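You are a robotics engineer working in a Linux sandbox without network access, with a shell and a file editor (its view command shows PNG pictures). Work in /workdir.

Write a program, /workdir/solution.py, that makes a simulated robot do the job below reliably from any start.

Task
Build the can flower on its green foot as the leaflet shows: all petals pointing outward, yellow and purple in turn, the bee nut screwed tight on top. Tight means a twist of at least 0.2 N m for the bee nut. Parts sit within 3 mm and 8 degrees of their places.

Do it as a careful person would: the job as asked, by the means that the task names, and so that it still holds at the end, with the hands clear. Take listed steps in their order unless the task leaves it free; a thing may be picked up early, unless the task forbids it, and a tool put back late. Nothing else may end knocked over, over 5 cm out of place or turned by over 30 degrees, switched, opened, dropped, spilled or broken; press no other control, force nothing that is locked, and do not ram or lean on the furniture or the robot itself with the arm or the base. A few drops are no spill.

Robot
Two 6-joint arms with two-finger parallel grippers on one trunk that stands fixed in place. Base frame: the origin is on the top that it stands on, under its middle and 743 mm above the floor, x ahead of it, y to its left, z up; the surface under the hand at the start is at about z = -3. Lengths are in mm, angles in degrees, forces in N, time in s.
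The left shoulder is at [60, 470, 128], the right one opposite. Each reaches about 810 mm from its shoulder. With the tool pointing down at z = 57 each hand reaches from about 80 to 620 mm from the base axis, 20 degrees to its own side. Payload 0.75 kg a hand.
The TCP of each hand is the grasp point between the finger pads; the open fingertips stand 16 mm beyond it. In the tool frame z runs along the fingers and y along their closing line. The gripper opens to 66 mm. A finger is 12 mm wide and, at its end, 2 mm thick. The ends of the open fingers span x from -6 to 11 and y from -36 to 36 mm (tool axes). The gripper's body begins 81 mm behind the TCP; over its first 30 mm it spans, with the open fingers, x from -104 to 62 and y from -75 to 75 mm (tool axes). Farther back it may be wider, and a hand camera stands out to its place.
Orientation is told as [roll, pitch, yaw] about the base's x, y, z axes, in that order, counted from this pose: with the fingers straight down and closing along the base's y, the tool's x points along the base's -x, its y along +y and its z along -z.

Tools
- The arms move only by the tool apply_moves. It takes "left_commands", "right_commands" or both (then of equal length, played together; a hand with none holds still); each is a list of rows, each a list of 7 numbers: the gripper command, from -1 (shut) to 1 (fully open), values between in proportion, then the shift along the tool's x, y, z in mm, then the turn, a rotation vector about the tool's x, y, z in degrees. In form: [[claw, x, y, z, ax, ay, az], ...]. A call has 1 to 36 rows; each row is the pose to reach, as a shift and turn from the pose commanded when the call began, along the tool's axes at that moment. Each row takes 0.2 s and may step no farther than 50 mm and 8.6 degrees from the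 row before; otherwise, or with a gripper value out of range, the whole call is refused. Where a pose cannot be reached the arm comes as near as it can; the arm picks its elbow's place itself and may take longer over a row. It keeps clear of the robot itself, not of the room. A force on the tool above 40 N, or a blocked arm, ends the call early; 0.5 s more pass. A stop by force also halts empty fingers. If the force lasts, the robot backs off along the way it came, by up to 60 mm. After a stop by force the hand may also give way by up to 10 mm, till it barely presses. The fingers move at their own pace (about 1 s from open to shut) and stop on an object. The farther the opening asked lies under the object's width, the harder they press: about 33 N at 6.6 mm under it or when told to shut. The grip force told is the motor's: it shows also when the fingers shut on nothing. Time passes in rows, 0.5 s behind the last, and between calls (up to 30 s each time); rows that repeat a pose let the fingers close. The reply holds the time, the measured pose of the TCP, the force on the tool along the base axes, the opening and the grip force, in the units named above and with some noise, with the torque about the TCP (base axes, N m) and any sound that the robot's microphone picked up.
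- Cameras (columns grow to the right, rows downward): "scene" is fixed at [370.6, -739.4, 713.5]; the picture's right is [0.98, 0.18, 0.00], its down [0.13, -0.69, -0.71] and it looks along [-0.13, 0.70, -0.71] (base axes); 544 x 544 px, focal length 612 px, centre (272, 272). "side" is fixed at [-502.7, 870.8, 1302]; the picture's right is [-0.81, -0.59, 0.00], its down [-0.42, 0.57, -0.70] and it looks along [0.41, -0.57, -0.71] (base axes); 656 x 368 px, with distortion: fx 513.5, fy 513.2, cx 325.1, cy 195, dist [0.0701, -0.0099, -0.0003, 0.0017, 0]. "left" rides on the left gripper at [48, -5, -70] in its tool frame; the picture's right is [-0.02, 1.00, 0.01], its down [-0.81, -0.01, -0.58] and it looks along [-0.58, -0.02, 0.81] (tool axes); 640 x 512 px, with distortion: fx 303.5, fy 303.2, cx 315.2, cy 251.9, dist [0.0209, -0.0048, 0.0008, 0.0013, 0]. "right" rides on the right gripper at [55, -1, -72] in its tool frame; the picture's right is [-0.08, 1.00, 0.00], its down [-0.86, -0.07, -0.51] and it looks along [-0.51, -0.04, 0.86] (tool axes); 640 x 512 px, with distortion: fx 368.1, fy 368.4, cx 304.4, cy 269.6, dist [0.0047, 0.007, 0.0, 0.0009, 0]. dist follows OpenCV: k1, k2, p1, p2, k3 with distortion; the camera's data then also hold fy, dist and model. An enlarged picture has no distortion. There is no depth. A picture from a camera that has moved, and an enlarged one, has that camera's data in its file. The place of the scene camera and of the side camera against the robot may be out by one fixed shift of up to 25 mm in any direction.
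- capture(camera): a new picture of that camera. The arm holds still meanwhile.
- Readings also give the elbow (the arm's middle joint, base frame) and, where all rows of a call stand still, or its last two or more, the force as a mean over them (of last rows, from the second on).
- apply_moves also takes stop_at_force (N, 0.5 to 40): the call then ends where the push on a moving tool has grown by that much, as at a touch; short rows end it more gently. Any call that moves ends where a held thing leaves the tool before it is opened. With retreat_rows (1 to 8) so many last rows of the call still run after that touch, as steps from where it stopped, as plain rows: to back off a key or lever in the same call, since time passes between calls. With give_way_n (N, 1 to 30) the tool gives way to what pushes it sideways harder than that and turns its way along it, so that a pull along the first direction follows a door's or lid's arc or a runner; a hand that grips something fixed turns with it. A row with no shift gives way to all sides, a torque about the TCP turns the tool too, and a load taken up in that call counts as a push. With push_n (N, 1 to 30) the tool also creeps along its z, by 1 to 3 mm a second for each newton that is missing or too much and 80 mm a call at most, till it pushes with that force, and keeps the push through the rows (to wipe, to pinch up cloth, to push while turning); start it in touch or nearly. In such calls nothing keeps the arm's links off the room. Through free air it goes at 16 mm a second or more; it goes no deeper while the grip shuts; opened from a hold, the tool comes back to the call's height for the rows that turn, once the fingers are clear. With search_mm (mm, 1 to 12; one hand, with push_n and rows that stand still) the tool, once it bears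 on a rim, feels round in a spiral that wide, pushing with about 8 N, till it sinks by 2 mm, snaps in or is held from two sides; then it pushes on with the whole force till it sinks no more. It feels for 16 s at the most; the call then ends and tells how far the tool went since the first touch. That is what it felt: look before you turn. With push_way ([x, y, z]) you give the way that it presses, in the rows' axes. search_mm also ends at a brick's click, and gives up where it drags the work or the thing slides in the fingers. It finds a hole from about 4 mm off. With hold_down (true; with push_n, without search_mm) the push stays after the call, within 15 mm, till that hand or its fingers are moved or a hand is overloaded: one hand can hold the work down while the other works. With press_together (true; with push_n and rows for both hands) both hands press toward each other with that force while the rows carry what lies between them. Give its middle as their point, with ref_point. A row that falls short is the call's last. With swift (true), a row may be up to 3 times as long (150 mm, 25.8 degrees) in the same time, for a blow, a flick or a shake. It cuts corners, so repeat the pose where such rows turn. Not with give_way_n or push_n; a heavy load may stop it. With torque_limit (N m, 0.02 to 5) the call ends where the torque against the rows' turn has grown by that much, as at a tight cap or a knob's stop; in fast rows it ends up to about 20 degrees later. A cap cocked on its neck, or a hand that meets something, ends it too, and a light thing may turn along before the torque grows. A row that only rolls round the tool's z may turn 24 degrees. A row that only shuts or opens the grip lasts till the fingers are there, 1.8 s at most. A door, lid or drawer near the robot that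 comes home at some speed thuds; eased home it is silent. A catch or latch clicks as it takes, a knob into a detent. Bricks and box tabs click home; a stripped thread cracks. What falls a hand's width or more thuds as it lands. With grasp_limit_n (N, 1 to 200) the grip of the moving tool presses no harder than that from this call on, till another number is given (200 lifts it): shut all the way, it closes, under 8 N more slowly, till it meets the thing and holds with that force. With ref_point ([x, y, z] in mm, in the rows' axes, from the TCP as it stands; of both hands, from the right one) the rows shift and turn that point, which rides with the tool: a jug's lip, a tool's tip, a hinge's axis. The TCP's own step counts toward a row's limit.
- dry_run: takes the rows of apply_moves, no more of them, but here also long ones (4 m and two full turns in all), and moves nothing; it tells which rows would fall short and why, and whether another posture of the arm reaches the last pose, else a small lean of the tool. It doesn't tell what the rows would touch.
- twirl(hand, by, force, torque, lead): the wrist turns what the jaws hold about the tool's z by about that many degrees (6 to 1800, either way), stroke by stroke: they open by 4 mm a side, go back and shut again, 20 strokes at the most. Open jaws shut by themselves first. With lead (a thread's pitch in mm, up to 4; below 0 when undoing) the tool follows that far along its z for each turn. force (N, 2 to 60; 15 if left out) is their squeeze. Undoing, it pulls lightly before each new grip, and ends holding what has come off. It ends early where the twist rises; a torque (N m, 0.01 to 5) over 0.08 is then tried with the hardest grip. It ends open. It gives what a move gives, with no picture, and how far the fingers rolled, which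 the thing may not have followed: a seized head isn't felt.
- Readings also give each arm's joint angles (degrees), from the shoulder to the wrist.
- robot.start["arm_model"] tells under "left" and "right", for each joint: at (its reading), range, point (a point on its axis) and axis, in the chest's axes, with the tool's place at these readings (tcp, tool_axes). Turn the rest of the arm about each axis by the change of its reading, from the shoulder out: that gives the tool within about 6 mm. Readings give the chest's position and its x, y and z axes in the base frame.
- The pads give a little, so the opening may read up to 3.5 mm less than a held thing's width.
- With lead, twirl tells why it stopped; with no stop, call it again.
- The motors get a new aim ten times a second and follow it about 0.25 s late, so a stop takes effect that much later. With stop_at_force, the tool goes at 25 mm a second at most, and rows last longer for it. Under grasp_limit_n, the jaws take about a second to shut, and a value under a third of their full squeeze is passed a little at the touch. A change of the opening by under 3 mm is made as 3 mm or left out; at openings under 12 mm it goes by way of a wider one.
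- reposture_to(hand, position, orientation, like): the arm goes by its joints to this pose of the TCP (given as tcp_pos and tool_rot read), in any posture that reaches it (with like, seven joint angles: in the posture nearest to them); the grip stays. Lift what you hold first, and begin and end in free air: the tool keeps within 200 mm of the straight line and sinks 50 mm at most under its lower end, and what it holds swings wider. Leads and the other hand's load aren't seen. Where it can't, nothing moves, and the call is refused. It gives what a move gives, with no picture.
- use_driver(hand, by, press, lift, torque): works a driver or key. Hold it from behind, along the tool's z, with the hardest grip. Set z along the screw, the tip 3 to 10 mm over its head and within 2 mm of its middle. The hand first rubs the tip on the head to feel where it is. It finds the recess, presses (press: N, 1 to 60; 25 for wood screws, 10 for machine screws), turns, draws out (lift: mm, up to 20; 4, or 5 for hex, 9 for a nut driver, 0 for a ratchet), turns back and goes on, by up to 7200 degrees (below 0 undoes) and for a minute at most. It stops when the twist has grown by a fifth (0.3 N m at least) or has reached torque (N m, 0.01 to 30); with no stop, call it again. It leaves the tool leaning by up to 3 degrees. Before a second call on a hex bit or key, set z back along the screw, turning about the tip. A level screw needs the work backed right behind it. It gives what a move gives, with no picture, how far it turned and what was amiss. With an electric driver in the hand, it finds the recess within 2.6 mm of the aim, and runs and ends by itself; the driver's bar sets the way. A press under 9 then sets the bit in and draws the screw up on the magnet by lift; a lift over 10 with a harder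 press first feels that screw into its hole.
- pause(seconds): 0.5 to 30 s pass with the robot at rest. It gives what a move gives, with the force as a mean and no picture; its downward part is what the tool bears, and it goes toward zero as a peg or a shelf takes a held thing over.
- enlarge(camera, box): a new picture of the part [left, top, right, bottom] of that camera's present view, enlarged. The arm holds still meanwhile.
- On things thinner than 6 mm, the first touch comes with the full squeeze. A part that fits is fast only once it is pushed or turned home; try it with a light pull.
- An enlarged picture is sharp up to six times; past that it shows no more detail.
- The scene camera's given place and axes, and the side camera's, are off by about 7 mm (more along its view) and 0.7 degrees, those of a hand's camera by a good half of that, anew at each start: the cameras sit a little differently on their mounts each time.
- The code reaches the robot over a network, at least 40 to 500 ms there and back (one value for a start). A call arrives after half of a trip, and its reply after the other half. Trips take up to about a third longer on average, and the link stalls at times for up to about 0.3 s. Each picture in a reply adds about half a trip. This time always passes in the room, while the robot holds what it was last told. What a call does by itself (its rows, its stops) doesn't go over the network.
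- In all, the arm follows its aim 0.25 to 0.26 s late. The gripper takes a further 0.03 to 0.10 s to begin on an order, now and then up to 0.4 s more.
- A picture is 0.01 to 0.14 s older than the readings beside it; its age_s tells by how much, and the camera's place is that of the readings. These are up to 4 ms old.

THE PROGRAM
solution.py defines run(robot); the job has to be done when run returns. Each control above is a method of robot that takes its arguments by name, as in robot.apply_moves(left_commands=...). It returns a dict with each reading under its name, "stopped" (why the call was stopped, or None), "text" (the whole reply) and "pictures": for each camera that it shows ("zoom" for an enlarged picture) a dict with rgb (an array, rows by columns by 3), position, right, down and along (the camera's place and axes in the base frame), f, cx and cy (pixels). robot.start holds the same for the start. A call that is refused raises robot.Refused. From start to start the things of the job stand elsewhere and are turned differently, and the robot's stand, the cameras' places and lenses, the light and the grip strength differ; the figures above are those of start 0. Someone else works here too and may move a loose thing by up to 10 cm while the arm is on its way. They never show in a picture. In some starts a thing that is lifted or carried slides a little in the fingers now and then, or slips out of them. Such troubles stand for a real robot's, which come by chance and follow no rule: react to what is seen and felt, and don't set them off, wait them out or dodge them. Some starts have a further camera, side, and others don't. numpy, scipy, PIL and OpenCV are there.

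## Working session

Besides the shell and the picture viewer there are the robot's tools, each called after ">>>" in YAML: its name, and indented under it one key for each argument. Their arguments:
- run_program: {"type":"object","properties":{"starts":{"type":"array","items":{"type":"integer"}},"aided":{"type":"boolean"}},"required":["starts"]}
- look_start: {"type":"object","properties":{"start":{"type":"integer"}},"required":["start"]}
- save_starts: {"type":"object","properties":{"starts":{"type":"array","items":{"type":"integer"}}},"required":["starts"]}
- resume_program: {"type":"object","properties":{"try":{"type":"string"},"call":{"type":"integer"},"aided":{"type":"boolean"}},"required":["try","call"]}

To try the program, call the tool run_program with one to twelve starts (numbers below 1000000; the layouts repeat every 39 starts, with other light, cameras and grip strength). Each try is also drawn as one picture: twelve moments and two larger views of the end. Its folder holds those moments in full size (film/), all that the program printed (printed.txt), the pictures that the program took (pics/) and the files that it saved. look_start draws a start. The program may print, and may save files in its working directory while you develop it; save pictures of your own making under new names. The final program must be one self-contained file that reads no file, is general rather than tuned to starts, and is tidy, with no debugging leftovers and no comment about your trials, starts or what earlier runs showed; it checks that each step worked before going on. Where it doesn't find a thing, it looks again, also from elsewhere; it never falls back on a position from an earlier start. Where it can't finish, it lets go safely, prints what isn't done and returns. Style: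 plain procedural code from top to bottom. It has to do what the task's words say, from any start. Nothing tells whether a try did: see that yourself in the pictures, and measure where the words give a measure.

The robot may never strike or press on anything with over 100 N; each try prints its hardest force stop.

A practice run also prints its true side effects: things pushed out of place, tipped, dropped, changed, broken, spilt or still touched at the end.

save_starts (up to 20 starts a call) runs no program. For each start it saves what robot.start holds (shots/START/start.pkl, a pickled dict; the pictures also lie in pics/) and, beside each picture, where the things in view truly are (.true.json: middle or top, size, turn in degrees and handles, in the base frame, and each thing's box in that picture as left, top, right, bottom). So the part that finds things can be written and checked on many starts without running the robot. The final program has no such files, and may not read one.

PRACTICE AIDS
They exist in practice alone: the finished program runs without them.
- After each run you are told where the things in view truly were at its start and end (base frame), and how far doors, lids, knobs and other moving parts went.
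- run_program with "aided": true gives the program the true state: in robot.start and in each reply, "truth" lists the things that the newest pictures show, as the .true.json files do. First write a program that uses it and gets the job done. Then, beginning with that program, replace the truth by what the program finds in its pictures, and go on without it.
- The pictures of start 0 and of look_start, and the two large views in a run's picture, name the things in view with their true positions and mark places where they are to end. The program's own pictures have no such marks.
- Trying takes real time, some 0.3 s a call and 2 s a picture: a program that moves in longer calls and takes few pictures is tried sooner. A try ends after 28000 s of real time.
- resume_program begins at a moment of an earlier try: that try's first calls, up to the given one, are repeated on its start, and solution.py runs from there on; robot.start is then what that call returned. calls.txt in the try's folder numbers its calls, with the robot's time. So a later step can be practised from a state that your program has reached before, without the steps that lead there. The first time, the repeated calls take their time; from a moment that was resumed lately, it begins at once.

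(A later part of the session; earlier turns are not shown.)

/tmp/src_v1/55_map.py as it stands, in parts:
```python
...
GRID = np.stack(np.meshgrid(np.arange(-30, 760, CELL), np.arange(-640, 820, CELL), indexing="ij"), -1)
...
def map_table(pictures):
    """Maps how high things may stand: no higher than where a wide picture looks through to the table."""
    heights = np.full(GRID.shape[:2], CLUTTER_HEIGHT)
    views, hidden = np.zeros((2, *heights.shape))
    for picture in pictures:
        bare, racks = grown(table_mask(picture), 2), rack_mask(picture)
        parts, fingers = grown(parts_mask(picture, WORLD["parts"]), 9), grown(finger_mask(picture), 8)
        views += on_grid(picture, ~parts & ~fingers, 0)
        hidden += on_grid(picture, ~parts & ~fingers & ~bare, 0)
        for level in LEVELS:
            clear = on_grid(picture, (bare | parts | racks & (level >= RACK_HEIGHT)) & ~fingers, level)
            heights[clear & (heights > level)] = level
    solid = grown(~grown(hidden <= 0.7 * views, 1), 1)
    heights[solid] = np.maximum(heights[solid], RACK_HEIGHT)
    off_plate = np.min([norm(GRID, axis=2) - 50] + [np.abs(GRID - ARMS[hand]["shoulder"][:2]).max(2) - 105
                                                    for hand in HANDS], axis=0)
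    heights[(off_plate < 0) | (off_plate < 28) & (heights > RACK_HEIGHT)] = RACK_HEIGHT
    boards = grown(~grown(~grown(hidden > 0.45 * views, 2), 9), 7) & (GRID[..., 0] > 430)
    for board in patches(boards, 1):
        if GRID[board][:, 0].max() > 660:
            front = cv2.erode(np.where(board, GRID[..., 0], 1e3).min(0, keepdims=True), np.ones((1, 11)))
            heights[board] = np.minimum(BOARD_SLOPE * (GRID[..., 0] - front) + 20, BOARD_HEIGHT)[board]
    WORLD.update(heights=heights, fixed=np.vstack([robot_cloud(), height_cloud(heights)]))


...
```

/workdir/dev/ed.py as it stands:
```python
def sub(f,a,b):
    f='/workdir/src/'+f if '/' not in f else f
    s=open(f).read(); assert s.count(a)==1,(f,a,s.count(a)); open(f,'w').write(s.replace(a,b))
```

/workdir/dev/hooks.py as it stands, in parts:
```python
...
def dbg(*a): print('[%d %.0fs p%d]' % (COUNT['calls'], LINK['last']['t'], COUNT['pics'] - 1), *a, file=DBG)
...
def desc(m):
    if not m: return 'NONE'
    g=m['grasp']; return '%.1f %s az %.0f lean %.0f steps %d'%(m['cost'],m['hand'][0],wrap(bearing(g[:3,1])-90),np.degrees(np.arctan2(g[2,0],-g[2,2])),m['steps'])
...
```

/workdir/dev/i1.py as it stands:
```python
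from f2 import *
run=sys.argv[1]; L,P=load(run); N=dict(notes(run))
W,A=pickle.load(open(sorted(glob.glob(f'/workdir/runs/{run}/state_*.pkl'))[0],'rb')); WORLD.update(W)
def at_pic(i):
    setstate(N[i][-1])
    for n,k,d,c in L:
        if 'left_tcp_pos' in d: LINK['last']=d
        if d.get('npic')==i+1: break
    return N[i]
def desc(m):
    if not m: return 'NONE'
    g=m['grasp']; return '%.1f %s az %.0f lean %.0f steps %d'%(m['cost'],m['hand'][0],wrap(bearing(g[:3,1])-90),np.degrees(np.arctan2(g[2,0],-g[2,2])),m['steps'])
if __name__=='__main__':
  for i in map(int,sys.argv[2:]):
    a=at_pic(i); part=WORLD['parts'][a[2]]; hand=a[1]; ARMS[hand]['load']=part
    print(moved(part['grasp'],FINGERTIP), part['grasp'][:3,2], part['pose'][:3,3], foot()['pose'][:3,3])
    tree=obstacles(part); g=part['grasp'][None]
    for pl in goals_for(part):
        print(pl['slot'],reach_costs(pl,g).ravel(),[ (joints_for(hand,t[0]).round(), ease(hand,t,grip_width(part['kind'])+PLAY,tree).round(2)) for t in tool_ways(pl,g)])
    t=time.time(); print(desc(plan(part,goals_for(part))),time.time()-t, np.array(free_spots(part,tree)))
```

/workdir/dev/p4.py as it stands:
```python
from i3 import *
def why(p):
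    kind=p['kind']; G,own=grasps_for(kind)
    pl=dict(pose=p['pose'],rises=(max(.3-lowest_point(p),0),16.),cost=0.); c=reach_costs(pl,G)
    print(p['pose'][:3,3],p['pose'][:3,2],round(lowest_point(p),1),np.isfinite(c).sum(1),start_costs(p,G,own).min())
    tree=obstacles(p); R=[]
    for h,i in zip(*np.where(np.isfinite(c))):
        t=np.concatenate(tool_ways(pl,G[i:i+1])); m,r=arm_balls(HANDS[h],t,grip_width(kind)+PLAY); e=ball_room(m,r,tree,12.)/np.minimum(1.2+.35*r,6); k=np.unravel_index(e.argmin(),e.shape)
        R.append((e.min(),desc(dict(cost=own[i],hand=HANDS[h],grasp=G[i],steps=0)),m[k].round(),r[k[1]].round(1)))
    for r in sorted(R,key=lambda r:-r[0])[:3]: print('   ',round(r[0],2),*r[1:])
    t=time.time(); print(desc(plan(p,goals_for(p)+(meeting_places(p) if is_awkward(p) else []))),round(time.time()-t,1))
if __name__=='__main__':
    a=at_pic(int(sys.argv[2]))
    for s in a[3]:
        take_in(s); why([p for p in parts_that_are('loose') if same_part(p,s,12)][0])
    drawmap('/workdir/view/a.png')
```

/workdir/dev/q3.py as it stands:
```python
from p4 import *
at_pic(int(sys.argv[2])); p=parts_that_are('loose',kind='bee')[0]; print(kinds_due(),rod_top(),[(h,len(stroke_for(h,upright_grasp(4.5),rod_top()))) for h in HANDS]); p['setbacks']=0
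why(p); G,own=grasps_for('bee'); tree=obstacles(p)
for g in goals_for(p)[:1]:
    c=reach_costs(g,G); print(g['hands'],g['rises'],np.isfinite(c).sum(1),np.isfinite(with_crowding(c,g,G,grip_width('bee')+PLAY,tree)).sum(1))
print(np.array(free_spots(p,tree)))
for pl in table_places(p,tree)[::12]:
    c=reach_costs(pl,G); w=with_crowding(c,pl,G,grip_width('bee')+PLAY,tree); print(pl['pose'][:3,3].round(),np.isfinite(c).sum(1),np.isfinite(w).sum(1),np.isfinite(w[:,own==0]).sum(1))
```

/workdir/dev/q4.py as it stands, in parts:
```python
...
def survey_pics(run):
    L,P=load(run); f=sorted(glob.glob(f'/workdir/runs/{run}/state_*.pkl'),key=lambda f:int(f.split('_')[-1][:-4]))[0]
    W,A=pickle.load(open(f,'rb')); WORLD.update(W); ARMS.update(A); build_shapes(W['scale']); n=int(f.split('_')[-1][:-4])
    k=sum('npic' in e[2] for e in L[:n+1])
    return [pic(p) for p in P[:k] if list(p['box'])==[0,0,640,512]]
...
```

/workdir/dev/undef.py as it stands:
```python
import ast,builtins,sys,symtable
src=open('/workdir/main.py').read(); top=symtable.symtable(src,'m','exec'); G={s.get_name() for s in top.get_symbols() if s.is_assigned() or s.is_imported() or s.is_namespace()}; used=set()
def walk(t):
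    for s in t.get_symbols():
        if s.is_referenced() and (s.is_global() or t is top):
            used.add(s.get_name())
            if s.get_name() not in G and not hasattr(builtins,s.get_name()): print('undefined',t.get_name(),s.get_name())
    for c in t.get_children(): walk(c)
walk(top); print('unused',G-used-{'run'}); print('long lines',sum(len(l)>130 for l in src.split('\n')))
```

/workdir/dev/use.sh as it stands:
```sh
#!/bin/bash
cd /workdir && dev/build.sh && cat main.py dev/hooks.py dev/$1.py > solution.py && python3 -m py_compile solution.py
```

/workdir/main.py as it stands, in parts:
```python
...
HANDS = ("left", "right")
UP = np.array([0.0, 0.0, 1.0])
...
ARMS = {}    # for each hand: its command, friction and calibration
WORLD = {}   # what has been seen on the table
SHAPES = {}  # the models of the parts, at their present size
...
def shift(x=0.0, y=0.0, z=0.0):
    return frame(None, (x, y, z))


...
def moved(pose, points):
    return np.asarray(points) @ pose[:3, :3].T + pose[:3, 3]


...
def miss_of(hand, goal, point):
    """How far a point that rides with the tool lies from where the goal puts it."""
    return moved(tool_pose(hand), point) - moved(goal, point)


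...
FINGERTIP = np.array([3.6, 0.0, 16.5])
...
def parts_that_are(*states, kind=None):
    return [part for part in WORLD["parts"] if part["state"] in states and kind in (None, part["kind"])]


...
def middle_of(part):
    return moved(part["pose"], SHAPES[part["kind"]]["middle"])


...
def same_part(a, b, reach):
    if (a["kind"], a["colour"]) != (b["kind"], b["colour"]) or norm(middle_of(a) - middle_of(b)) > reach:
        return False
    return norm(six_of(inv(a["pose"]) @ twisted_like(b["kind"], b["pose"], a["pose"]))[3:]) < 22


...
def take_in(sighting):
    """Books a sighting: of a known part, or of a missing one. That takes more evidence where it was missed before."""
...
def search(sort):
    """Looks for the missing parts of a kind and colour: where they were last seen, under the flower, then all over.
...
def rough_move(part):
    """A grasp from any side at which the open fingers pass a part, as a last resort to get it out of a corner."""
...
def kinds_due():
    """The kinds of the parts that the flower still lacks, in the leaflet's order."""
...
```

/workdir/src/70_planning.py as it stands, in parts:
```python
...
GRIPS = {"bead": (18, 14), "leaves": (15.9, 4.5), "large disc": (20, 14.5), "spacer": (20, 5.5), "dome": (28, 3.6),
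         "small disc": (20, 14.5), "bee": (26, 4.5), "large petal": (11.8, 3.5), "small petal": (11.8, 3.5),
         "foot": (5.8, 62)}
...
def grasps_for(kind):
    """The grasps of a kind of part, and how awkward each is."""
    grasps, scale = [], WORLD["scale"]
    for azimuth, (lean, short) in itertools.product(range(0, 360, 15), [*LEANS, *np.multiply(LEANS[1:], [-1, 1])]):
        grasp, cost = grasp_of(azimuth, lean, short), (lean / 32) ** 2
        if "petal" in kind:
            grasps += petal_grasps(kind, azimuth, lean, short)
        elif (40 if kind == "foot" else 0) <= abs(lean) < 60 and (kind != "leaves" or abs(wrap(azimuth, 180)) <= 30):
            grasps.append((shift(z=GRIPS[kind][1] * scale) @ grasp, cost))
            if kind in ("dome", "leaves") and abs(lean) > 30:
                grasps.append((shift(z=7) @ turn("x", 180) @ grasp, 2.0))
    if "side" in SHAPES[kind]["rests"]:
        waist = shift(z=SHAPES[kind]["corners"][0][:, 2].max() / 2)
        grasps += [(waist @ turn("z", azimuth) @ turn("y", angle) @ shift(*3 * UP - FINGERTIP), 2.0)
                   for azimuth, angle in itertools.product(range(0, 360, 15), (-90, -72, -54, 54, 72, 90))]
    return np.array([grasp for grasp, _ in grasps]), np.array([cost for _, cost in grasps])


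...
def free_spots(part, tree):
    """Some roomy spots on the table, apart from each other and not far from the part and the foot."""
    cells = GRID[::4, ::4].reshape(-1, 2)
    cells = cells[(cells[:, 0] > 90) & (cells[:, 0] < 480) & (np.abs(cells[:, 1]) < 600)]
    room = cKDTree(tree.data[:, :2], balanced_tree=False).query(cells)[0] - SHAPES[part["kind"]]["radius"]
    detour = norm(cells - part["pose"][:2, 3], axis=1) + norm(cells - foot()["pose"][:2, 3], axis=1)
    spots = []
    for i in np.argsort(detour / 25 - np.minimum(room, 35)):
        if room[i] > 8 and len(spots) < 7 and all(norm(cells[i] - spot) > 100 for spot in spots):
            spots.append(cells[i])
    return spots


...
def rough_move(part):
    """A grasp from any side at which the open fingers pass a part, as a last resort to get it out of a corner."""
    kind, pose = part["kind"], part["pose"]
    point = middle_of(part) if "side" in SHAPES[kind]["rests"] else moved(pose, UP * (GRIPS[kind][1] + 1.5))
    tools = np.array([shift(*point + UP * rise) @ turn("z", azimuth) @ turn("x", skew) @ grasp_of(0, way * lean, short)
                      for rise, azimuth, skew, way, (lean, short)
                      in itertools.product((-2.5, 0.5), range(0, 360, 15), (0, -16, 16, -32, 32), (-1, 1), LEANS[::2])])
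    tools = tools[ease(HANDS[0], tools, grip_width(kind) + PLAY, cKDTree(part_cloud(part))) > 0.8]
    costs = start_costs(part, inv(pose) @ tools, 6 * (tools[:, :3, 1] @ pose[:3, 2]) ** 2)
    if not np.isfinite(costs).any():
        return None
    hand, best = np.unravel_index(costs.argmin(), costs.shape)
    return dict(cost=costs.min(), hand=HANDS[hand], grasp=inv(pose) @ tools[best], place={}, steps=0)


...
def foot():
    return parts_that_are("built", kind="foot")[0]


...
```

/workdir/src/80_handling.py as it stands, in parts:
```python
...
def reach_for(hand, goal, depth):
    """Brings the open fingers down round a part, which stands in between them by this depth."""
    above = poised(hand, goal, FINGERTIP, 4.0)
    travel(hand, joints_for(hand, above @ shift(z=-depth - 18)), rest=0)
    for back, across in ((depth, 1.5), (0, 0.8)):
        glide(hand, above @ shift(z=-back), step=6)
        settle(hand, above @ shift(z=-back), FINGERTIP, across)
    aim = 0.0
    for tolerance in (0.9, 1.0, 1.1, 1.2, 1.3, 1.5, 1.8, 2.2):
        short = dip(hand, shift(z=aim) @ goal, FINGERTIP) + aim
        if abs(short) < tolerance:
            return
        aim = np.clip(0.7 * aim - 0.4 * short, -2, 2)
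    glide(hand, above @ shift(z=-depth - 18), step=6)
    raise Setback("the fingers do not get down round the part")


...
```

```bash
cd /workdir/dev; export OMP_NUM_THREADS=1; grep -n "MOVE large petal\|SETBACK" ../runs/051_start49/dbg.txt | head -12 | cut -c1-160
cat > /tmp/e.py <<'E'
from ed import *
sub('55_map.py',"""& (GRID[..., 0] > 430)
""","""& (GRID[..., 0] > 430)
    boards &= (views - hidden < 2) | (cv2.erode(np.uint8(boards), np.ones((1, 15))) > 0)
""")
E
python3 - < /tmp/e.py; ./build.sh; cat > q6.py <<'E'
from p4 import *
import q4
V=q4.survey_pics(run); map_table(V); H,F=WORLD['heights'],WORLD['fixed']
for i in map(int,sys.argv[2:]):
  for new in (0,1):
    WORLD.update(W); a=at_pic(i)
    if new: WORLD.update(heights=H,fixed=F)
    print('--',i,new,a[0])
    if a[0]=='look_for':
        for s in a[3]: take_in(s); why([p for p in parts_that_are('loose') if same_part(p,s,12)][0])
    else:
        for p in parts_that_are('loose',kind=kinds_due()[0]):
            if p['pose'][0,3]>500: why(p)
E
python3 - <<'E'
import sys; sys.argv=['x','051_start49']
from i1 import *
print([(i,N[i][0]) for i in sorted(N) if 165<i<240])
E
```

```text
17:[205 224s p164] MOVE large petal yellow loose [183. -70.  10.] tilt 23 0.2 r az -180 lean 8 steps 1 
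86:[326 429s p188] MOVE large petal purple loose [ 550. -359.   10.] tilt 23 9.9 r az 105 lean -25 steps 1 3
94:[342 461s p189] STEP-SETBACK the large petal is not held well
96:[344 464s p189] STEP-SETBACK the large petal has slipped out of the fingers
100:[354 469s p197] MOVE large petal purple loose [124. -88.   9.] tilt 23 0.0 l az -180 lean -0 steps 1 0
107:[366 498s p199] MOVE large petal purple held [123. -88.   9.] tilt 23 0.2 l az -178 lean 0 steps 1 0
116:[386 527s p204] MOVE large petal yellow loose [ 124. -160.   10.] tilt 22 0.0 r az 0 lean -0 steps 1 1
122:[400 555s p206] MOVE large petal yellow held [ 124. -160.    9.] tilt 23 0.0 r az -2 lean 1 steps 1 1
132:[418 581s p211] MOVE large petal yellow loose [ 225. -279.   16.] tilt 0 1.3 r az -180 lean -16 steps 1 3
139:[429 601s p213] MOVE large petal yellow held [ 226. -280.   17.] tilt 0 0.0 r az 179 lean -16 steps 1 3
148:[442 619s p218] MOVE large petal yellow loose [  52. -171.   10.] tilt 23 0.0 r az 0 lean -0 steps 1 5
155:[454 641s p220] MOVE large petal yellow held [  52. -171.   10.] tilt 23 0.0 r az 0 lean 1 steps 1 5
[(166, 'in_hand'), (167, 'in_hand'), (168, 'look_at'), (169, 'in_hand'), (170, 'in_hand'), (171, 'look_at'), (172, 'in_hand'), (173, 'look_at'), (174, 'tip'), (175, 'in_hand'), (176, 'look_at'), (177, 'look_at'), (178, 'in_hand'), (179, 'look_at'), (180, 'tip'), (181, 'in_hand'), (182, 'look_at'), (183, 'look_at'), (184, 'in_hand'), (185, 'look_at'), (186, 'tip'), (187, 'in_hand'), (188, 'look_at'), (189, 'look_at'), (191, 'parts_in'), (192, 'parts_in'), (193, 'parts_in'), (194, 'parts_in'), (195, 'parts_in'), (196, 'parts_in'), (197, 'parts_in'), (198, 'look_at'), (199, 'in_hand'), (200, 'look_at'), (201, 'in_hand'), (203, 'in_hand'), (204, 'look_at'), (205, 'look_at'), (206, 'in_hand'),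 (207, 'look_at'), (208, 'in_hand'), (210, 'in_hand'), (211, 'look_at'), (212, 'look_at'), (213, 'in_hand'), (214, 'look_at'), (215, 'in_hand'), (217, 'in_hand'), (218, 'look_at'), (219, 'look_at'), (220, 'in_hand'), (221, 'look_at'), (222, 'in_hand'), (224, 'in_hand'), (225, 'look_at'), (226, 'look_at'), (227, 'in_hand'), (228, 'look_at'), (229, 'in_hand'), (231, 'in_hand'), (232, 'look_at'), (234, 'parts_in'), (235, 'parts_in'), (236, 'parts_in'), (237, 'parts_in'), (238, 'parts_in'), (239, 'parts_in')]
```

```bash
cd /workdir/dev; export OMP_NUM_THREADS=1; grep -n "boards &=" ../src/55_map.py; sed -i "s/a\[0\]=='look_for'/a[0]=='parts_in'/" q6.py; timeout 500 python3 q6.py 051_start49 188 235
```

```text
47:    boards &= (views - hidden < 2) | (cv2.erode(np.uint8(boards), np.ones((1, 15))) > 0)
-- 188 0 look_at
[ 549.76 -359.05   10.01] [ 0.1  -0.37  0.92] -0.1 [  0 279] 4.623737518468964
    2.0 5.9 r az 75 lean -25 steps 0 [ 543. -416.   78.] 14.3
    2.0 6.9 r az 75 lean -35 steps 0 [ 530. -415.   76.] 14.3
    2.0 6.5 r az 90 lean -25 steps 0 [ 551. -418.   77.] 14.3
12.6 r az 105 lean -25 steps 1 0.7
-- 188 1 look_at
[ 549.76 -359.05   10.01] [ 0.1  -0.37  0.92] -0.1 [  0 279] 0.11199710956974807
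    2.0 4.1 r az 75 lean -8 steps 0 [ 565. -415.   77.] 14.3
    2.0 5.0 r az 75 lean -16 steps 0 [ 555. -416.   78.] 14.3
    2.0 5.9 r az 75 lean -25 steps 0 [ 543. -416.   78.] 14.3
2.6 r az -165 lean -0 steps 1 0.2
-- 235 0 parts_in
[ 566.43 -351.4     7.28] [ 0.91  0.42 -0.01] 0.1 [ 0 20] inf
    -3.11 3.1 r az 90 lean -65 steps 0 [ 673. -465.  160.] 44.0
    -3.12 2.8 r az 90 lean -74 steps 0 [ 624. -344.  150.] 21.0
    -3.15 2.6 r az 90 lean -82 steps 0 [ 630. -352.  151.] 21.0
NONE 1.7
-- 235 1 parts_in
[ 566.43 -351.4     7.28] [ 0.91  0.42 -0.01] 0.1 [ 0 20] inf
    -2.64 2.8 r az 90 lean -74 steps 0 [ 641. -330.  123.] 21.0
    -2.87 2.5 r az 90 lean -90 steps 0 [ 641. -329.  124.] 21.0
    -2.98 2.6 r az 90 lean -82 steps 0 [ 632. -319.  137.] 21.0
NONE 1.8
```

```bash
cd /workdir/dev; export OMP_NUM_THREADS=1; cat >> q6.py <<'E'
    for p in parts_that_are('loose',kind=kinds_due()[0]):
        p['setbacks']=9; m=rough_move(p); print('rough',desc(m), m and (moved(m['grasp'],FINGERTIP), (p['pose']@m['grasp'])[:3,1:3].T))
E
timeout 500 python3 q6.py 051_start49 235 | grep -A1 rough; cat ../src/20_shapes.py | sed -n '60,151p'
```

```text
rough NONE None
-- 235 1 parts_in
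--
rough NONE None
    return dict(edges=np.vstack(edges), skin=skin, corners=np.vstack([rim, rim - 0.3 * pose[:3, 2]]), painted=True)


def tab_piece():
    quarters = np.array([[1, 1, 1], [-1, 1, 1], [-1, -1, 1], [1, -1, 1]])
    top, knee, tip = quarters * [4, 1.5, 0], quarters * [4, 1.5, -7.7], quarters * [2.8, 0.3, -9.7]
    walls, slopes = circle(1, 0, 4, 90), circle(0.86, -0.51, 4, 90)
    edges, skin = [], []
    for i in range(4):
        j = (i + 1) % 4
        for a, b, first, second in ((top[j], knee[j], walls[i], walls[j]), (knee[j], tip[j], slopes[i], slopes[j]),
                                    (knee[i], knee[j], walls[i], slopes[i]), (tip[i], tip[j], slopes[i], -UP)):
            edges.append(edge_samples(between(a, b, 1.1), unit(b - a), first, second, False))
        skin.append(np.c_[np.vstack([between(top[i], knee[i], 3), tip[i]]), np.tile(walls[i], (4, 1))])
    return dict(edges=np.vstack(edges), skin=np.vstack(skin), corners=np.vstack([top, knee, tip]), painted=False)


def plate_piece(radius):
    piece = turned_piece([(4.5, 0), (radius - 0.6, 0), (radius, 0.55), (radius, 9.4), (radius - 0.6, 10), (10, 10)])
    for angle in range(0, 360, 60):
        slot = moved(turn("z", angle) @ shift(radius - 8, 0, 10),
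                     [[-4.23, -1.73, 0], [4.23, -1.73, 0], [4.23, 1.73, 0], [-4.23, 1.73, 0]])
        sides = [edge_samples(between(a, b, 1.2), unit(b - a), UP, UP, True) for a, b in zip(slot, slot[[1, 2, 3, 0]])]
        piece["edges"] = np.vstack([piece["edges"], *sides])
    return piece


def bead_piece(radius, height, foot, crown):
    """A bored piece. Foot and crown give the rounding of an end: its ring's radius and depth, and its height."""
    profile = [(3.45, 2), (3.45, 1.05), (4.5, 0), (foot[0], foot[1]), (radius, foot[2]), (radius, height - crown[2]),
               (crown[0], height - crown[1]), (4.5, height), (3.45, height - 1.05), (3.45, height - 2)]
    return turned_piece(profile, sharp=(1, 2, 3, 6, 7, 8))


def design():
    """The pieces of each kind of part at full size."""
    knob = turned_piece([(0, 0), (5.55, 0), (5.88, 0.4), (5.88, 9.5), (5.55, 10), (0, 10)], sharp=(4,))
    leaf = shift(6.8, 0, 1.65) @ turn("y", -10.1)
    hub = turned_piece([(10.5, 10), (10, 10), (10, 21), (9, 22), (4.45, 22), (3.45, 20.95), (3.45, 20)], (3, 4, 5))
    figure = turned_piece([(0, 12.5), (10, 14), (11.5, 18), (11.5, 26), (0, 27)], painted=False)
    return {
        "foot": [turned_piece([(49, 0), (49.75, 0.55), (49.75, 10.8), (49.15, 11.9), (11, 18.4), (0, 18.4)]),
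                 turned_piece([(3.5, 18.4), (2.92, 18.4), (2.92, 151), (1.9, 152.6), (0, 152.6)], painted=False)],
        "tip": [turned_piece([(2.92, -12), (2.92, -1.6), (1.9, 0), (0, 0)], sharp=(2,))],
        "bead": [bead_piece(9, 22, (8.1, 0.9, 3), (8.1, 0.9, 3))],
        "spacer": [bead_piece(10, 14, (9.4, 0.6, 2), (9.4, 0.6, 2))],
        "dome": [bead_piece(14, 12, (13.2, 0, 0.8), (12, 0.95, 3.4))],
        "leaves": [dict(bead_piece(7.95, 12, (7.6, 0.3, 0.9), (7.6, 0.3, 0.9)), painted=False),
                   blade_piece(leaf, 54, LEAF_BLADE), blade_piece(turn("z", 180) @ leaf, 54, LEAF_BLADE)],
        "large disc": [plate_piece(42), hub],
        "small disc": [plate_piece(36), hub],
        "large petal": [knob, tab_piece(), blade_piece(BLADE_ROOT, BLADE_LENGTH["large petal"], LARGE_BLADE)],
        "small petal": [knob, tab_piece(), blade_piece(BLADE_ROOT, BLADE_LENGTH["small petal"], SMALL_BLADE)],
        "bee": [turned_piece([(3, 0), (12.3, 0), (12.85, 1), (12.85, 10.9), (12.55, 12), (0, 12)], sharp=(1, 4)),
                dict(figure, edges=np.zeros((0, 13)))]}


def planes_of(corners):
    return np.unique(ConvexHull(corners).equations.round(4), axis=0)


def build_shapes(scale):
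    WORLD["scale"] = scale
    for kind, pieces in design().items():
        corners = [piece["corners"] * scale for piece in pieces]
        hull = np.vstack(corners)
        shape = dict(corners=corners, planes=[planes_of(points) for points in corners], height=hull[:, 2].max(),
                     middle=(hull.min(0) + hull.max(0)) / 2, hull=hull[ConvexHull(hull).vertices])
        shape["radius"] = norm(hull - shape["middle"], axis=1).max()
        for name in ("edges", "skin"):
            shape[name] = np.vstack([piece[name] for piece in pieces])
            shape[name][:, :3] *= scale
            shape[name + " piece"] = np.repeat(range(len(pieces)), [len(piece[name]) for piece in pieces])
        shape["painted"] = np.array([piece["painted"] for piece in pieces])[shape["skin piece"]]
        shape["period"] = 360 if "petal" in kind else 60 if "disc" in kind else 180 if kind == "leaves" else 0
        shape["rests"] = {name: shift(z=-moved(pose, hull)[:, 2].min()) @ pose for name, pose in leanings(kind).items()}
        SHAPES[kind] = shape


def leanings(kind):
    """The ways in which a part can lie on the table."""
    upright, over = np.eye(4), turn("x", 180)
    if "petal" in kind:
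        nod, rise, flop = (22.6, 17.8, 5.1) if kind == "large petal" else (26.2, 16.7, 1.9)
        return {"upright": turn("y", nod), "on its tab": upright, "over": turn("y", -flop) @ over,
                "left side": turn("y", -rise) @ turn("x", -90), "right side": turn("y", -rise) @ turn("x", 90)}
    if "disc" in kind:
        return {"upright": upright, "over": turn("x", 160 if kind == "large disc" else 156)}
    lying = {"bead": ["side"], "spacer": ["side"], "dome": ["side", "over"], "bee": ["side"], "leaves": ["over"]}
    return {"upright": upright, **{name: over if name == "over" else turn("x", 90) for name in lying.get(kind, [])}}
```

```bash
cd /workdir; cat src/85_nut.py
```

```text
# ---------------------------------------------------------------- the bee nut

NUT_HEIGHT, NUT_GAP, BEE_WIDTH, PITCH = 12.0, 36.0, 20.5, 1.0
FIRST_PRESS, FULL_PRESS = 12.0, 24.0
# Twists in N m as the wrist reads them. That counts its friction too, so it has to show twice what is asked.
SEATED, TIGHT = 0.12, 0.40


def upright_grasp(height):
    return shift(z=height * WORLD["scale"]) @ grasp_of(0, *LEANS[0])


def stroke_for(hand, grasp, top):
    """The longest run of yaws, clockwise, through which the hand can turn the nut on a rod with this top."""
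    yaws, tree, free = np.arange(0, -720, -10), obstacles(), True
    for rise in (14, -9):
        tools = np.array([shift(*top + UP * rise) @ turn("z", yaw) @ grasp for yaw in yaws])
        free &= roomy(hand, tools, NUT_GAP, tree)
    free[1:] &= np.abs(np.diff(joints_for(hand, tools), axis=0)).max(1) < 30
    return max((run[1:] for run in np.split(yaws, np.flatnonzero(~free))), key=len)


def turning_hands(top, least, height=GRIPS["bee"][1]):
    """The hands that can turn the nut by at least so many tens of degrees in one stroke."""
    return [hand for hand in HANDS if len(stroke_for(hand, upright_grasp(height), top)) >= least]


def nut_can_be_turned(top):
    return bool(turning_hands(top, 19, height=30))


def foot_move():
    """A short, free slide of the foot to where the nut can be turned, if there is one."""
    others = cKDTree(np.vstack([WORLD["fixed"], *map(part_cloud, parts_that_are("loose"))])[:, :2], balanced_tree=False)
    pose, toward = foot()["pose"], bearing(ARMS[nearer_hand()]["shoulder"] - rod_top())
    least = min(others.query(pose[:2, 3])[0] - 2, 62)
    for distance, aside in itertools.product(range(20, 141, 15), (0, -25, 25, -50, 50)):
        way = circle(distance, 0, 1, toward + aside)[0]
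        if others.query(between(pose[:3, 3], pose[:3, 3] + way, 5)[:, :2])[0].min() > least \
                and nut_can_be_turned(rod_top() + way - 10 * unit(way)):
            return plan(dict(foot()), [dict(pose=shift(*way) @ pose, rises=(0.0,), cost=0.0)], regrasp=False)
    return None


def slide_foot(hand, grasp, place):
    """Draws the foot, which is too heavy to lift, over the table by its rod."""
    ARMS[hand]["gap"] = LOOKING_GAP
    look_at_flower(hand, foot()["pose"] @ grasp, foot())
    take_hold(hand, foot(), grasp)
    goal = shift(*(place["pose"] - foot()["pose"])[:2, 3]) @ tool_pose(hand)
    try:
        glide(hand, goal, step=3, free=False)
        glide(hand, shift(*-np.clip(miss_of(hand, goal, FINGERTIP)[:2], -25, 25)) @ goal, step=3, free=False)
    finally:
        let_go(hand, foot(), "built")
    foot()["pose"] = levelled("foot", foot()["pose"])
    look_at_flower(hand, foot()["pose"] @ grasp, foot())


def screw(hand, start, angles, force, point=FINGERTIP):
    """Turns a tool pose clockwise by these angles about a point of the tool, which bears down with a force in N.

    Tells the twist that this takes at the end.
    """
    axis = shift(*moved(start, point))
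    path = joints_for(hand, [axis @ shift(z=-PITCH * angle / 360) @ turn("z", -angle) @ inv(axis) @ start for angle in angles])
    heights = np.array([moved(pose_at(hand, path[0] + step), point)[2] for step in np.eye(7, 6)])
    bearing_down = np.degrees(heights[6] - heights[:6]) / 1000 / STIFFNESS
    follow(hand, path + np.outer(force, bearing_down), rest=0, free=False, swift=True)
    return LINK["last"][hand + "_ft_torque"][2]


def start_nut(hand, bee):
    """Sets the nut on the rod and turns it till it has caught, which a light pull tells."""
    yaws = stroke_for(hand, bee["grasp"], rod_top())
    if len(yaws) < 10:
        raise Setback("there is no room to turn the nut")
    look_at_rod(hand, shift(*rod_top()) @ turn("z", yaws[0]) @ bee["grasp"])
    approach(hand, bee, shift(*rod_top()) @ turn("z", yaws[0]))
    mouth, point = hover(hand, bee, shift(*rod_top()) @ turn("z", yaws[0]), np.zeros(3))
    for depth in (1.5, 3.5):
        dip(hand, shift(z=-depth) @ mouth, point, free=False)
    start, angles = tool_pose(hand), yaws[0] - yaws
    screw(hand, start, angles, 2.0, point)
    if dip(hand, shift(z=4) @ tool_pose(hand), point, free=False) > -2.6 or miss_of(hand, mouth, point)[2] > 2:
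        screw(hand, start, angles[::-2], 0.0, point)
        glide(hand, shift(z=14) @ tool_pose(hand), step=5)
        raise Setback("the nut has not caught")
    bee.update(state="built", level=len(stacked()), pose=aligned(tool_pose(hand) @ inv(bee.pop("grasp")), UP))
    bee["rise"], ARMS[hand]["load"] = (bee["pose"] - foot()["pose"])[2, 3] - seat_height(bee["level"]), None
    set_gap(hand, NUT_GAP)
    glide(hand, shift(z=30) @ tool_pose(hand), rest=0)


def look_at_nut(hand, bee):
    """Measures where the nut is on the rod, and so where the flower stands."""
    seen = look_at(hand, bee, 6.0) and bee["pose"][2, 2] > 0.999
    if seen:
        bee["rise"] = (bee["pose"] - foot()["pose"])[2, 3] - seat_height(bee["level"])
        follow_anchor(bee)
    return seen


def grip_nut(hand, bee, yaw, grasp):
    """Shuts the fingers, which stand open round the nut, on it."""
    goal = shift(*bee["pose"][:3, 3]) @ turn("z", yaw) @ grasp
    glide(hand, goal, step=4)
    settle(hand, goal, FINGERTIP, 0.7)
    if abs(miss_of(hand, goal, FINGERTIP)[2]) > 1.5:
        dip(hand, goal, FINGERTIP)
    set_gap(hand, 0)


def run_nut_down(hand, bee, yaws, grasp):
    """Turns the nut by its rim, stroke by stroke, till it meets the domed bead."""
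    for _ in range(3600 // (yaws[0] - yaws[-1])):
        grip_nut(hand, bee, yaws[0], grasp)
        start, angles = tool_pose(hand), yaws[0] - yaws[1::2]
        for piece in np.array_split(angles, 1 if bee["rise"] > 3 else len(angles) // 3):
            seated = screw(hand, start, piece, 0.5) > SEATED
            if seated:
                break
        set_gap(hand, NUT_GAP)
        screw(hand, start, np.linspace(piece[-1], 0, piece[-1] // 20 + 2), 0.0)
        if not look_at_nut(hand, bee):
            raise Setback("the nut is not seen")
        if seated and bee["rise"] < 3.5:
            return


def tighten(hand, bee, yaws):
    """Twists the nut home by its bee. The fingertips bear on its top, which keeps the foot from turning along."""
    grasp = upright_grasp(NUT_HEIGHT + 3)
    for yaw in yaws[:-9:6]:
        grip_nut(hand, bee, yaw, grasp)
        if finger_gap(hand) < BEE_WIDTH * WORLD["scale"]:
            set_gap(hand, finger_gap(hand) + 4)
            dip(hand, shift(z=-6) @ tool_pose(hand), FINGERTIP, free=False)
            set_gap(hand, 0)
            start, press = tool_pose(hand), FIRST_PRESS
            screw(hand, start, np.zeros(5), np.linspace(1, press, 5))
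            for angle in range(6, 91, 6):
                press += 2 * (max(press, LINK["last"][hand + "_ft_force"][2]) < FULL_PRESS)
                bee["twist"] = max(bee["twist"], screw(hand, start, [angle - 3, angle], press))
                held = -6 < finger_gap(hand) - BEE_WIDTH * WORLD["scale"] < 1
                if bee["twist"] >= TIGHT or not held or norm(miss_of(hand, start, FINGERTIP)) > 4.5:
                    break
            return
        set_gap(hand, NUT_GAP)


def screw_nut(bee):
    """Screws the nut, which has caught, down and tight."""
    grasp = upright_grasp(GRIPS["bee"][1])
    hand = max(HANDS, key=lambda hand: len(stroke_for(hand, grasp, rod_top())) - norm(tool_pose(hand)[:3, 3] - rod_top()) / 80)
    yaws = stroke_for(hand, grasp, rod_top())
    if len(yaws) < 10:
        raise Setback("there is no room to turn the nut")
    ARMS[hand]["gap"] = NUT_GAP
    travel(hand, joints_for(hand, shift(*bee["pose"][:3, 3] + 30 * UP) @ turn("z", yaws[0]) @ grasp))
    if not look_at_nut(hand, bee):
        look_at_flower(hand, tool_pose(hand), anchor())
        if not go_and_look(hand, tool_pose(hand), bee) or bee["pose"][2, 2] < 0.999:
            lose(bee)
        raise Setback("the nut is not seen well")
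    settle(hand, shift(*bee["pose"][:3, 3] + 30 * UP) @ turn("z", yaws[0]) @ grasp, FINGERTIP, 1.5)
    try:
        run_nut_down(hand, bee, yaws, grasp)
        tighten(hand, bee, yaws)
    finally:
        set_gap(hand, NUT_GAP)
        glide(hand, shift(z=35) @ tool_pose(hand), step=7)
    look_at_nut(hand, bee)
```

```bash
cd /workdir/dev; cat > q7.py <<'E'
import re,glob,numpy as np
R=[]
for f in sorted(glob.glob('/workdir/runs/0[3456]*/dbg.txt')):
    if int(f.split('/')[-2][:3])<41: continue
    L=open(f).read().split('\n')
    for i,l in enumerate(L):
        m=re.search(r'MOVE (.*?) (\w+) loose \[(.*?)\] tilt (\d+) \S+ (\w) az (\S+) lean (\S+)',l)
        if not m: continue
        d=[];out='';sl=None
        for k in L[i+1:i+16]:
            if 'MOVE' in k: break
            n=re.search(r'dip\s+(\S+) \[(.*?)\]',k)
            if n: d.append([float(x) for x in n.group(2).split()])
            if 'not held' in k: out='FAIL'
            if 'SETBACK' in k: break
            n=re.search(r'in_hand.*gap \S+ \[(.*?)\] \[(.*?)\]',k)
            if n: sl=np.linalg.norm([float(x) for x in n.group(2).split()]); break
        if d: R.append((np.hypot(*d[-1][:2]),f.split('/')[-2],m.group(1),m.group(3),len(d),d[-1],out,sl))
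a=np.array([r[0] for r in R]); print(len(a),np.percentile(a,[50,90,97,99]))
for r in sorted(R,key=lambda r:-r[0])[:22]: print(round(r[0],1),*r[1:-1],r[-1] and round(r[-1]))
E
python3 q7.py
```

```text
1192 [0.72111026 1.5        2.20410773 2.90766125]
8.7 051_start51 large petal  385. -151.    8. 6 [3.2, -8.1, -0.4] FAIL None
4.0 049_start81 large petal  107. -113.   11. 3 [-0.7, 3.9, 1.1]  10
3.8 051_start50 leaves 417. -34.  -6. 3 [-2.2, -3.1, -0.3]  0
3.5 041_start28 small petal 228.  41.   4. 4 [0.8, -3.4, 1.2]  4
3.4 047_start15 large petal  218. -331.    7. 1 [-2.0, 2.8, -0.4]  6
3.1 051_start54 large petal  122. -102.    7. 2 [1.6, -2.7, -0.6]  2
3.1 048_start34 large petal 450.   6.   8. 2 [-1.0, -2.9, -0.8]  5
3.1 051_start48 small petal 155.  31.   8. 4 [-1.6, 2.6, 1.3]  6
3.0 050_start40 bead 402. 141.  -4. 2 [1.6, -2.5, 0.1]  0
3.0 049_start79 large petal  214. -126.    8. 4 [0.6, -2.9, 4.2] FAIL None
2.9 050_start43 large disc 328. -72. -10. 3 [-2.3, 1.8, -0.8]  0
2.9 047_start23 bee 349.  55.   1. 3 [-2.7, 1.1, -1.4]  1
2.9 048_start35 spacer 520. 185.  -9. 3 [1.9, -2.2, 1.2]  0
2.9 050_start42 leaves 418.  98.   1. 4 [2.1, -2.0, -0.7]  0
2.7 050_start42 small petal 653. 298.  12. 4 [2.2, -1.6, 4.6] FAIL None
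2.7 048_start30 bead 370. -89.  -2. 3 [2.7, 0.1, 0.2]  0
2.7 047_start15 large petal  250. -118.    3. 3 [-1.5, -2.2, 0.0]  4
2.6 048_start30 small disc 188.  66.  -1. 4 [-0.1, -2.6, -0.8]  0
2.6 050_start43 small petal 113.  20.  -1. 4 [1.3, -2.2, 0.7]  5
2.5 050_start40 large petal 367.  13.   6. 4 [-2.3, -1.1, -0.6]  3
2.5 048_start31 spacer 190.  -0.  -4. 3 [-0.5, -2.4, 0.7]  1
2.5 049_start79 bead 191. -45.  -3. 3 [0.5, -2.4, 0.0]  0
```

```bash
cd /workdir/dev; export OMP_NUM_THREADS=1; cat > /tmp/e.py <<'E'
from ed import *
sub('80_handling.py',"""        if abs(short) < tolerance:
            return
        aim""","""        if norm(miss_of(hand, goal, FINGERTIP)[:2]) > 3 + abs(short):
            break
        if abs(short) < tolerance:
            return
        aim""")
sub('70_planning.py',"""apart from each other and not far from the part and the foot.\"\"\"""","""apart from each other: near the part and the foot, and between the arms.\"\"\"""")
sub('70_planning.py',"""    spots = []
    for i in np.argsort(detour / 25 - np.minimum(room, 35)):
        if room[i] > 8 and len(spots) < 7 and all(norm(cells[i] - spot) > 100 for spot in spots):
            spots.append(cells[i])
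""","""    stretch = np.max([norm(cells - ARMS[hand]["shoulder"][:2], axis=1) for hand in HANDS], axis=0)
    spots = []
    for drawback, count, apart in ((detour / 25, 7, 100), (stretch / 2, 9, 35)):
        for i in np.argsort(drawback - np.minimum(room, 35)):
            if room[i] > 8 and len(spots) < count and all(norm(cells[i] - spot) > apart for spot in spots):
                spots.append(cells[i])
""")
sub('70_planning.py',"""    point = middle_of(part) if "side" in SHAPES[kind]["rests"] else moved(pose, UP * (GRIPS[kind][1] + 1.5))
""","""    point = moved(pose, UP * (SHAPES[kind]["waist"] if "side" in SHAPES[kind]["rests"] else GRIPS[kind][1] + 1.5))
""")
sub('70_planning.py',"""shift(z=SHAPES[kind]["corners"][0][:, 2].max() / 2)""","""shift(z=SHAPES[kind]["waist"])""")
sub('20_shapes.py',"""                     middle=(hull.min(0) + hull.max(0)) / 2, hull""","""                     waist=corners[0][:, 2].max() / 2, middle=(hull.min(0) + hull.max(0)) / 2, hull""")
E
python3 - < /tmp/e.py; ./build.sh; timeout 500 python3 q3.py 051_start52 475; grep -n "no way to get a bee" ../runs/051_start54/dbg.txt | head -2
```

```text
['bee'] [327.8  -18.13 140.42] [('left', 0), ('right', 33)]
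[336.61 350.32  -6.29] [ 0. -0.  1.] -0.1 [304   0] 0.0
    2.0 0.2 l az 0 lean 16 steps 0 [309. 391.  68.] 14.3
    2.0 0.0 l az 15 lean -0 steps 0 [318. 383.  74.] 14.3
    2.0 0.1 l az 15 lean 8 steps 0 [308. 383.  72.] 14.3
7.0 l az 30 lean -0 steps 2 0.5
['right'] [ 0.    7.96 15.92] [ 0 23] [ 0 23]
[[330. 120.]
 [330. 340.]
 [430. 160.]
 [230. 100.]
 [230. 280.]
 [430. 320.]
 [470.   0.]
 [130.   0.]
 [170.   0.]]
[330. 120.  -6.] [303  67] [72  0] [4 0]
[330. 340.  -6.] [304   0] [238   0] [22  0]
[430. 160.  -6.] [273  11] [149   0] [20  0]
[230. 100.  -6.] [310 140] [104  26] [6 0]
[230. 280.  -6.] [291   0] [228   0] [23  0]
[430. 320.  -6.] [317   0] [241   0] [22  0]
[470.   0.  -6.] [90 91] [3 2] [0 0]
[130.   0.  -6.] [285 283] [73 65] [9 9]
[170.   0.  -6.] [273 278] [67 61] [9 8]
437:[982 1252s p354] STEP-SETBACK there is no way to get a bee to its place
438:[982 1252s p354] STEP-SETBACK there is no way to get a bee to its place
```

```bash
cd /workdir; cp -r src old/src_v14; dev/use.sh full; cd dev; python3 undef.py; cat hooks.py full.py
```

```text
unused {'SURVEY', 'change'}
long lines 1

# ======== development hooks
import pickle, time, os, sys
np.set_printoptions(precision=2, suppress=True, linewidth=200)
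LOG = []; COUNT = dict(calls=0, pics=0); T0 = time.time(); DBG = open('dbg.txt', 'w', buffering=1)
def dbg(*a): print('[%d %.0fs p%d]' % (COUNT['calls'], LINK['last']['t'], COUNT['pics'] - 1), *a, file=DBG)
_call = call
def _strip(r):
    d = {a: b for a, b in r.items() if a != 'pictures'}
    if r.get('pictures'): d['pictures'] = {c: {a: b for a, b in p.items() if a != 'rgb'} for c, p in r['pictures'].items()}
    return d
def call(name, **k):
    if not LOG: LOG.append(('start', None, _strip(LINK['robot'].start), {}))
    COUNT['calls'] += 1; r = _call(name, **k); d = _strip(r)
    if r.get('pictures'):
        COUNT['pics'] += 1; d['npic'] = COUNT['pics']; d['q'] = {h: read_joints(h) for h in HANDS}
    if 'truth' in r: LINK['truth'] = r['truth']
    if r.get('stopped'): dbg('STOPPED', name, r['stopped'])
    for line in r.get('text', '').split('\n'):
        if 'sound' in line or 'heard' in line: dbg('SOUND', line)
    LOG.append((name, k, d, {h: ARMS[h]['command'] for h in HANDS}))
    return r
def note(*a): NOTES.append((COUNT['pics'] - 1, pickle.dumps(a)))
NOTES = []
def save_log(): pickle.dump(LOG, open('log.pkl', 'wb')); pickle.dump(NOTES, open('notes.pkl', 'wb'))
def snap(light=False):
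    W = dict(WORLD)
    if light: W.update(fixed=None, parts=[dict(p, sightings=[{'hand': s['hand']} for s in p['sightings']]) for p in W['parts']], sightings=[{k: s[k] for k in ('hand', 'joints')} for s in W['sightings']], clutter=None)
    return W, ARMS
def checkpoint(): pickle.dump(snap(), open('state_%d.pkl' % COUNT['calls'], 'wb'))
_parts_in = parts_in
def parts_in(picture, outline, thorough=False):
    t = time.process_time(); r = _parts_in(picture, outline, thorough); note('parts_in', outline, thorough, r, snap(True))
    if WORLD['surveyed'] and r: dbg('    parts_in', outline.mean(0).round(), round(spread(outline)), [(s['kind'], s['colour'], '%.2f' % s['score']) for s in r], round(time.process_time() - t, 1))
    return r
def desc(m):
    if not m: return 'NONE'
    g=m['grasp']; return '%.1f %s az %.0f lean %.0f steps %d'%(m['cost'],m['hand'][0],wrap(bearing(g[:3,1])-90),np.degrees(np.arctan2(g[2,0],-g[2,2])),m['steps'])
def _wrap(name, after):
    f = globals()[name]
    def g(*a, **k):
        ctx = after(*a, **k); next(ctx)
        try: r = f(*a, **k)
        except Setback as e:
            try: ctx.send(e)
            except StopIteration: pass
            raise
        try: ctx.send(r)
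        except StopIteration: pass
        return r
    globals()[name] = g
FITS = []
def _bf(*a, **k):
    r = yield
    FITS.append(r)
_wrap('best_fit', _bf)
def _fits(): return [('%.2f/%.2f' % (s['score'], s['shown']) if s else None) for s in FITS]
def _idx(part): return [p is part for p in WORLD['parts']].index(True)
def _la(hand, part, *a, **k):
    FITS.clear(); b = part['pose']; before = pickle.dumps(snap(True)); r = yield
    dbg('  look_at', part['kind'], r, _fits(), (part['pose'] - b)[:3, 3].round(1), six_of(inv(b) @ part['pose'])[3:].round(1)); note('look_at', hand, _idx(part), list(FITS), pickle.loads(before))
_wrap('look_at', _la)
def _lh(hand, *a, **k):
    FITS.clear(); part = ARMS[hand]['load']; b = inv(part['grasp']); before = pickle.dumps(snap(True)); r = yield
    n = inv(part['grasp']); dbg('  in_hand', r, _fits(), 'gap', finger_gap(hand), (n - b)[:3, 3].round(1), rot_vector(n[:3, :3] @ b[:3, :3].T).round(1)); note('in_hand', hand, _idx(part), list(FITS), pickle.loads(before))
_wrap('look_in_hand', _lh)
def _co(part, move):
    if part['state'] == 'loose': checkpoint(); save_log()
    dbg('MOVE', part['kind'], part['colour'], part['state'], part['pose'][:3, 3].round(), 'tilt %.0f' % angle_between(part['pose'][:3, 2], UP), desc(move), move['place'].get('slot', move['place']['pose'][:3, 3].round() if 'taker' in move['place'] else '')); r = yield
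    pass
_wrap('carry_out', _co)
def _di(hand, goal, point, free=True):
    m = miss_of(hand, goal, point); r = yield
    dbg('    dip', '' if free else 'push', round(m[2], 1), miss_of(hand, goal, point).round(1))
_wrap('dip', _di)
def _se(hand, goal, point, across, *a, **k):
    c = COUNT['calls']; m = miss_of(hand, goal, point); r = yield
    dbg('    settle', r or across, COUNT['calls'] - c, m.round(1), miss_of(hand, goal, point).round(1) if COUNT['calls'] > c else '')
_wrap('settle', _se)
def _gl(hand, goal, step=12.0, rest=1, free=True, **k):
    r = yield
    if not free and rest: dbg('    push', miss_of(hand, goal, FINGERTIP).round(1), LINK['last'][hand + '_ft_force'])
_wrap('glide', _gl)
def restore(robot, f):
    W, A = pickle.load(open('/workdir/runs/' + f, 'rb')); LINK.update(robot=robot, last=robot.start); WORLD.update(W); ARMS.update(A); build_shapes(W['scale'])
def _ts():
    r = yield
    if isinstance(r, Setback): dbg('STEP-SETBACK', r)
_wrap('take_step', _ts)
for _n in ('search', 'set_aside', 'note_slip', 'find_flower'):
    def _w(*a, _n=_n, **k):
        c = COUNT['calls']; r = yield
        if COUNT['calls'] > c: dbg(_n.upper(), a[0], r, 'calls', COUNT['calls'] - c)
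    _wrap(_n, _w)
_search0 = search
def search(kind):
    if COUNT['pics'] > 1300: raise RuntimeError('too many pictures')
    return _search0(kind)
def _ro(hand, start, angles, force, *a, **k):
    r = yield
    b = [p for p in WORLD['parts'] if p['kind'] == 'bee'][0]
    dbg('    screw', round(angles[-1]), 'T', r, miss_of(hand, start, FINGERTIP).round(1), 'Fz', LINK['last'][hand + '_ft_force'][2], 'gap', finger_gap(hand), 'rise %.1f' % b.get('rise', 0))
_wrap('screw', _ro)
def _ti(*a):
    checkpoint(); r = yield
_wrap('tighten', _ti)
import traceback
def attempt(act, *a, **k):
    try: act(*a, **k)
    except Setback as e:
        if act is not take_step: dbg('SETBACK', act.__name__, e)
    except (ValueError, IndexError, cv2.error): dbg('ERROR', traceback.format_exc())
for _n in ('inspect', 'confirm', 'screw_nut', 'look_for'):
    def _w(*a, _n=_n, **k):
        c = COUNT['calls']
        if _n in ('inspect', 'screw_nut'): checkpoint(); dbg(_n.upper())
        r = yield
        if r: dbg(_n.upper(), r if not isinstance(r, list) else [(s['score'], s['pose'][:3, 3]) for s in r])
    _wrap(_n, _w)
_run = run
def finish():
    checkpoint(); save_log(); dbg('END', kinds_due()[:1], len(kinds_due()), [p['twist'] for p in WORLD['parts'] if p['kind'] == 'bee']); print(COUNT, round(time.time() - T0), round(time.process_time()))
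_take_step = take_step
def take_step():
    if time.time() - T0 > 4500: raise RuntimeError('too long')
    return _take_step()
def _lp(hand, disc):
    b = disc['pose']; r = yield
    dbg('  past', '%.2f/%.2f' % (LAST[0]['score'], LAST[0]['shown']), (LAST[0]['pose'] - b)[:3, 3].round(1))
_wrap('look_past_fingers', _lp)
LAST = [None, None]
def _fp(picture, kind, pose, *a, **k):
    r = yield
    LAST[:] = r, pose
_wrap('fit_pose', _fp)
def _lr(hand, near):
    r = yield
    if not r: dbg('  tip', '%.2f/%.2f' % (LAST[0]['score'], LAST[0]['shown']), (rod_top() - LAST[1][:3, 3]).round(1)); note('tip', hand, 0, [LAST[0]], snap(True))
_wrap('look_at_rod', _lr)
def _tu(hand, disc):
    b = disc['pose']; r = yield
    if disc['pose'] is not b: dbg('  TRUE_UP', round(wrap(bearing(disc['pose'][:3, 0]) - bearing(b[:3, 0])), 1))
_wrap('true_up', _tu)
def _tr(hand, goal, *a, **k):
    if goal is not PARKED:
        c = clearances(hand, [pose_at(hand, goal)], obstacles())[0]
        if c < 0 or joint_room(goal) < 0: dbg('   TIGHTGOAL', round(c, 1), round(joint_room(goal), 1))
    r = yield
_wrap('travel', _tr)
PATIENCE=40
_bf0=build_flower
def build_flower():
    dbg(WORLD['calibration'],wanted(),[ARMS[h]['finger_score'] for h in HANDS],round(time.time()-T0),round(time.process_time())); _bf0()
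def run(robot):
    try: _run(robot)
    except Exception as e: print(repr(e)[:100]); DBG.write(traceback.format_exc())
    finally: finish()
```

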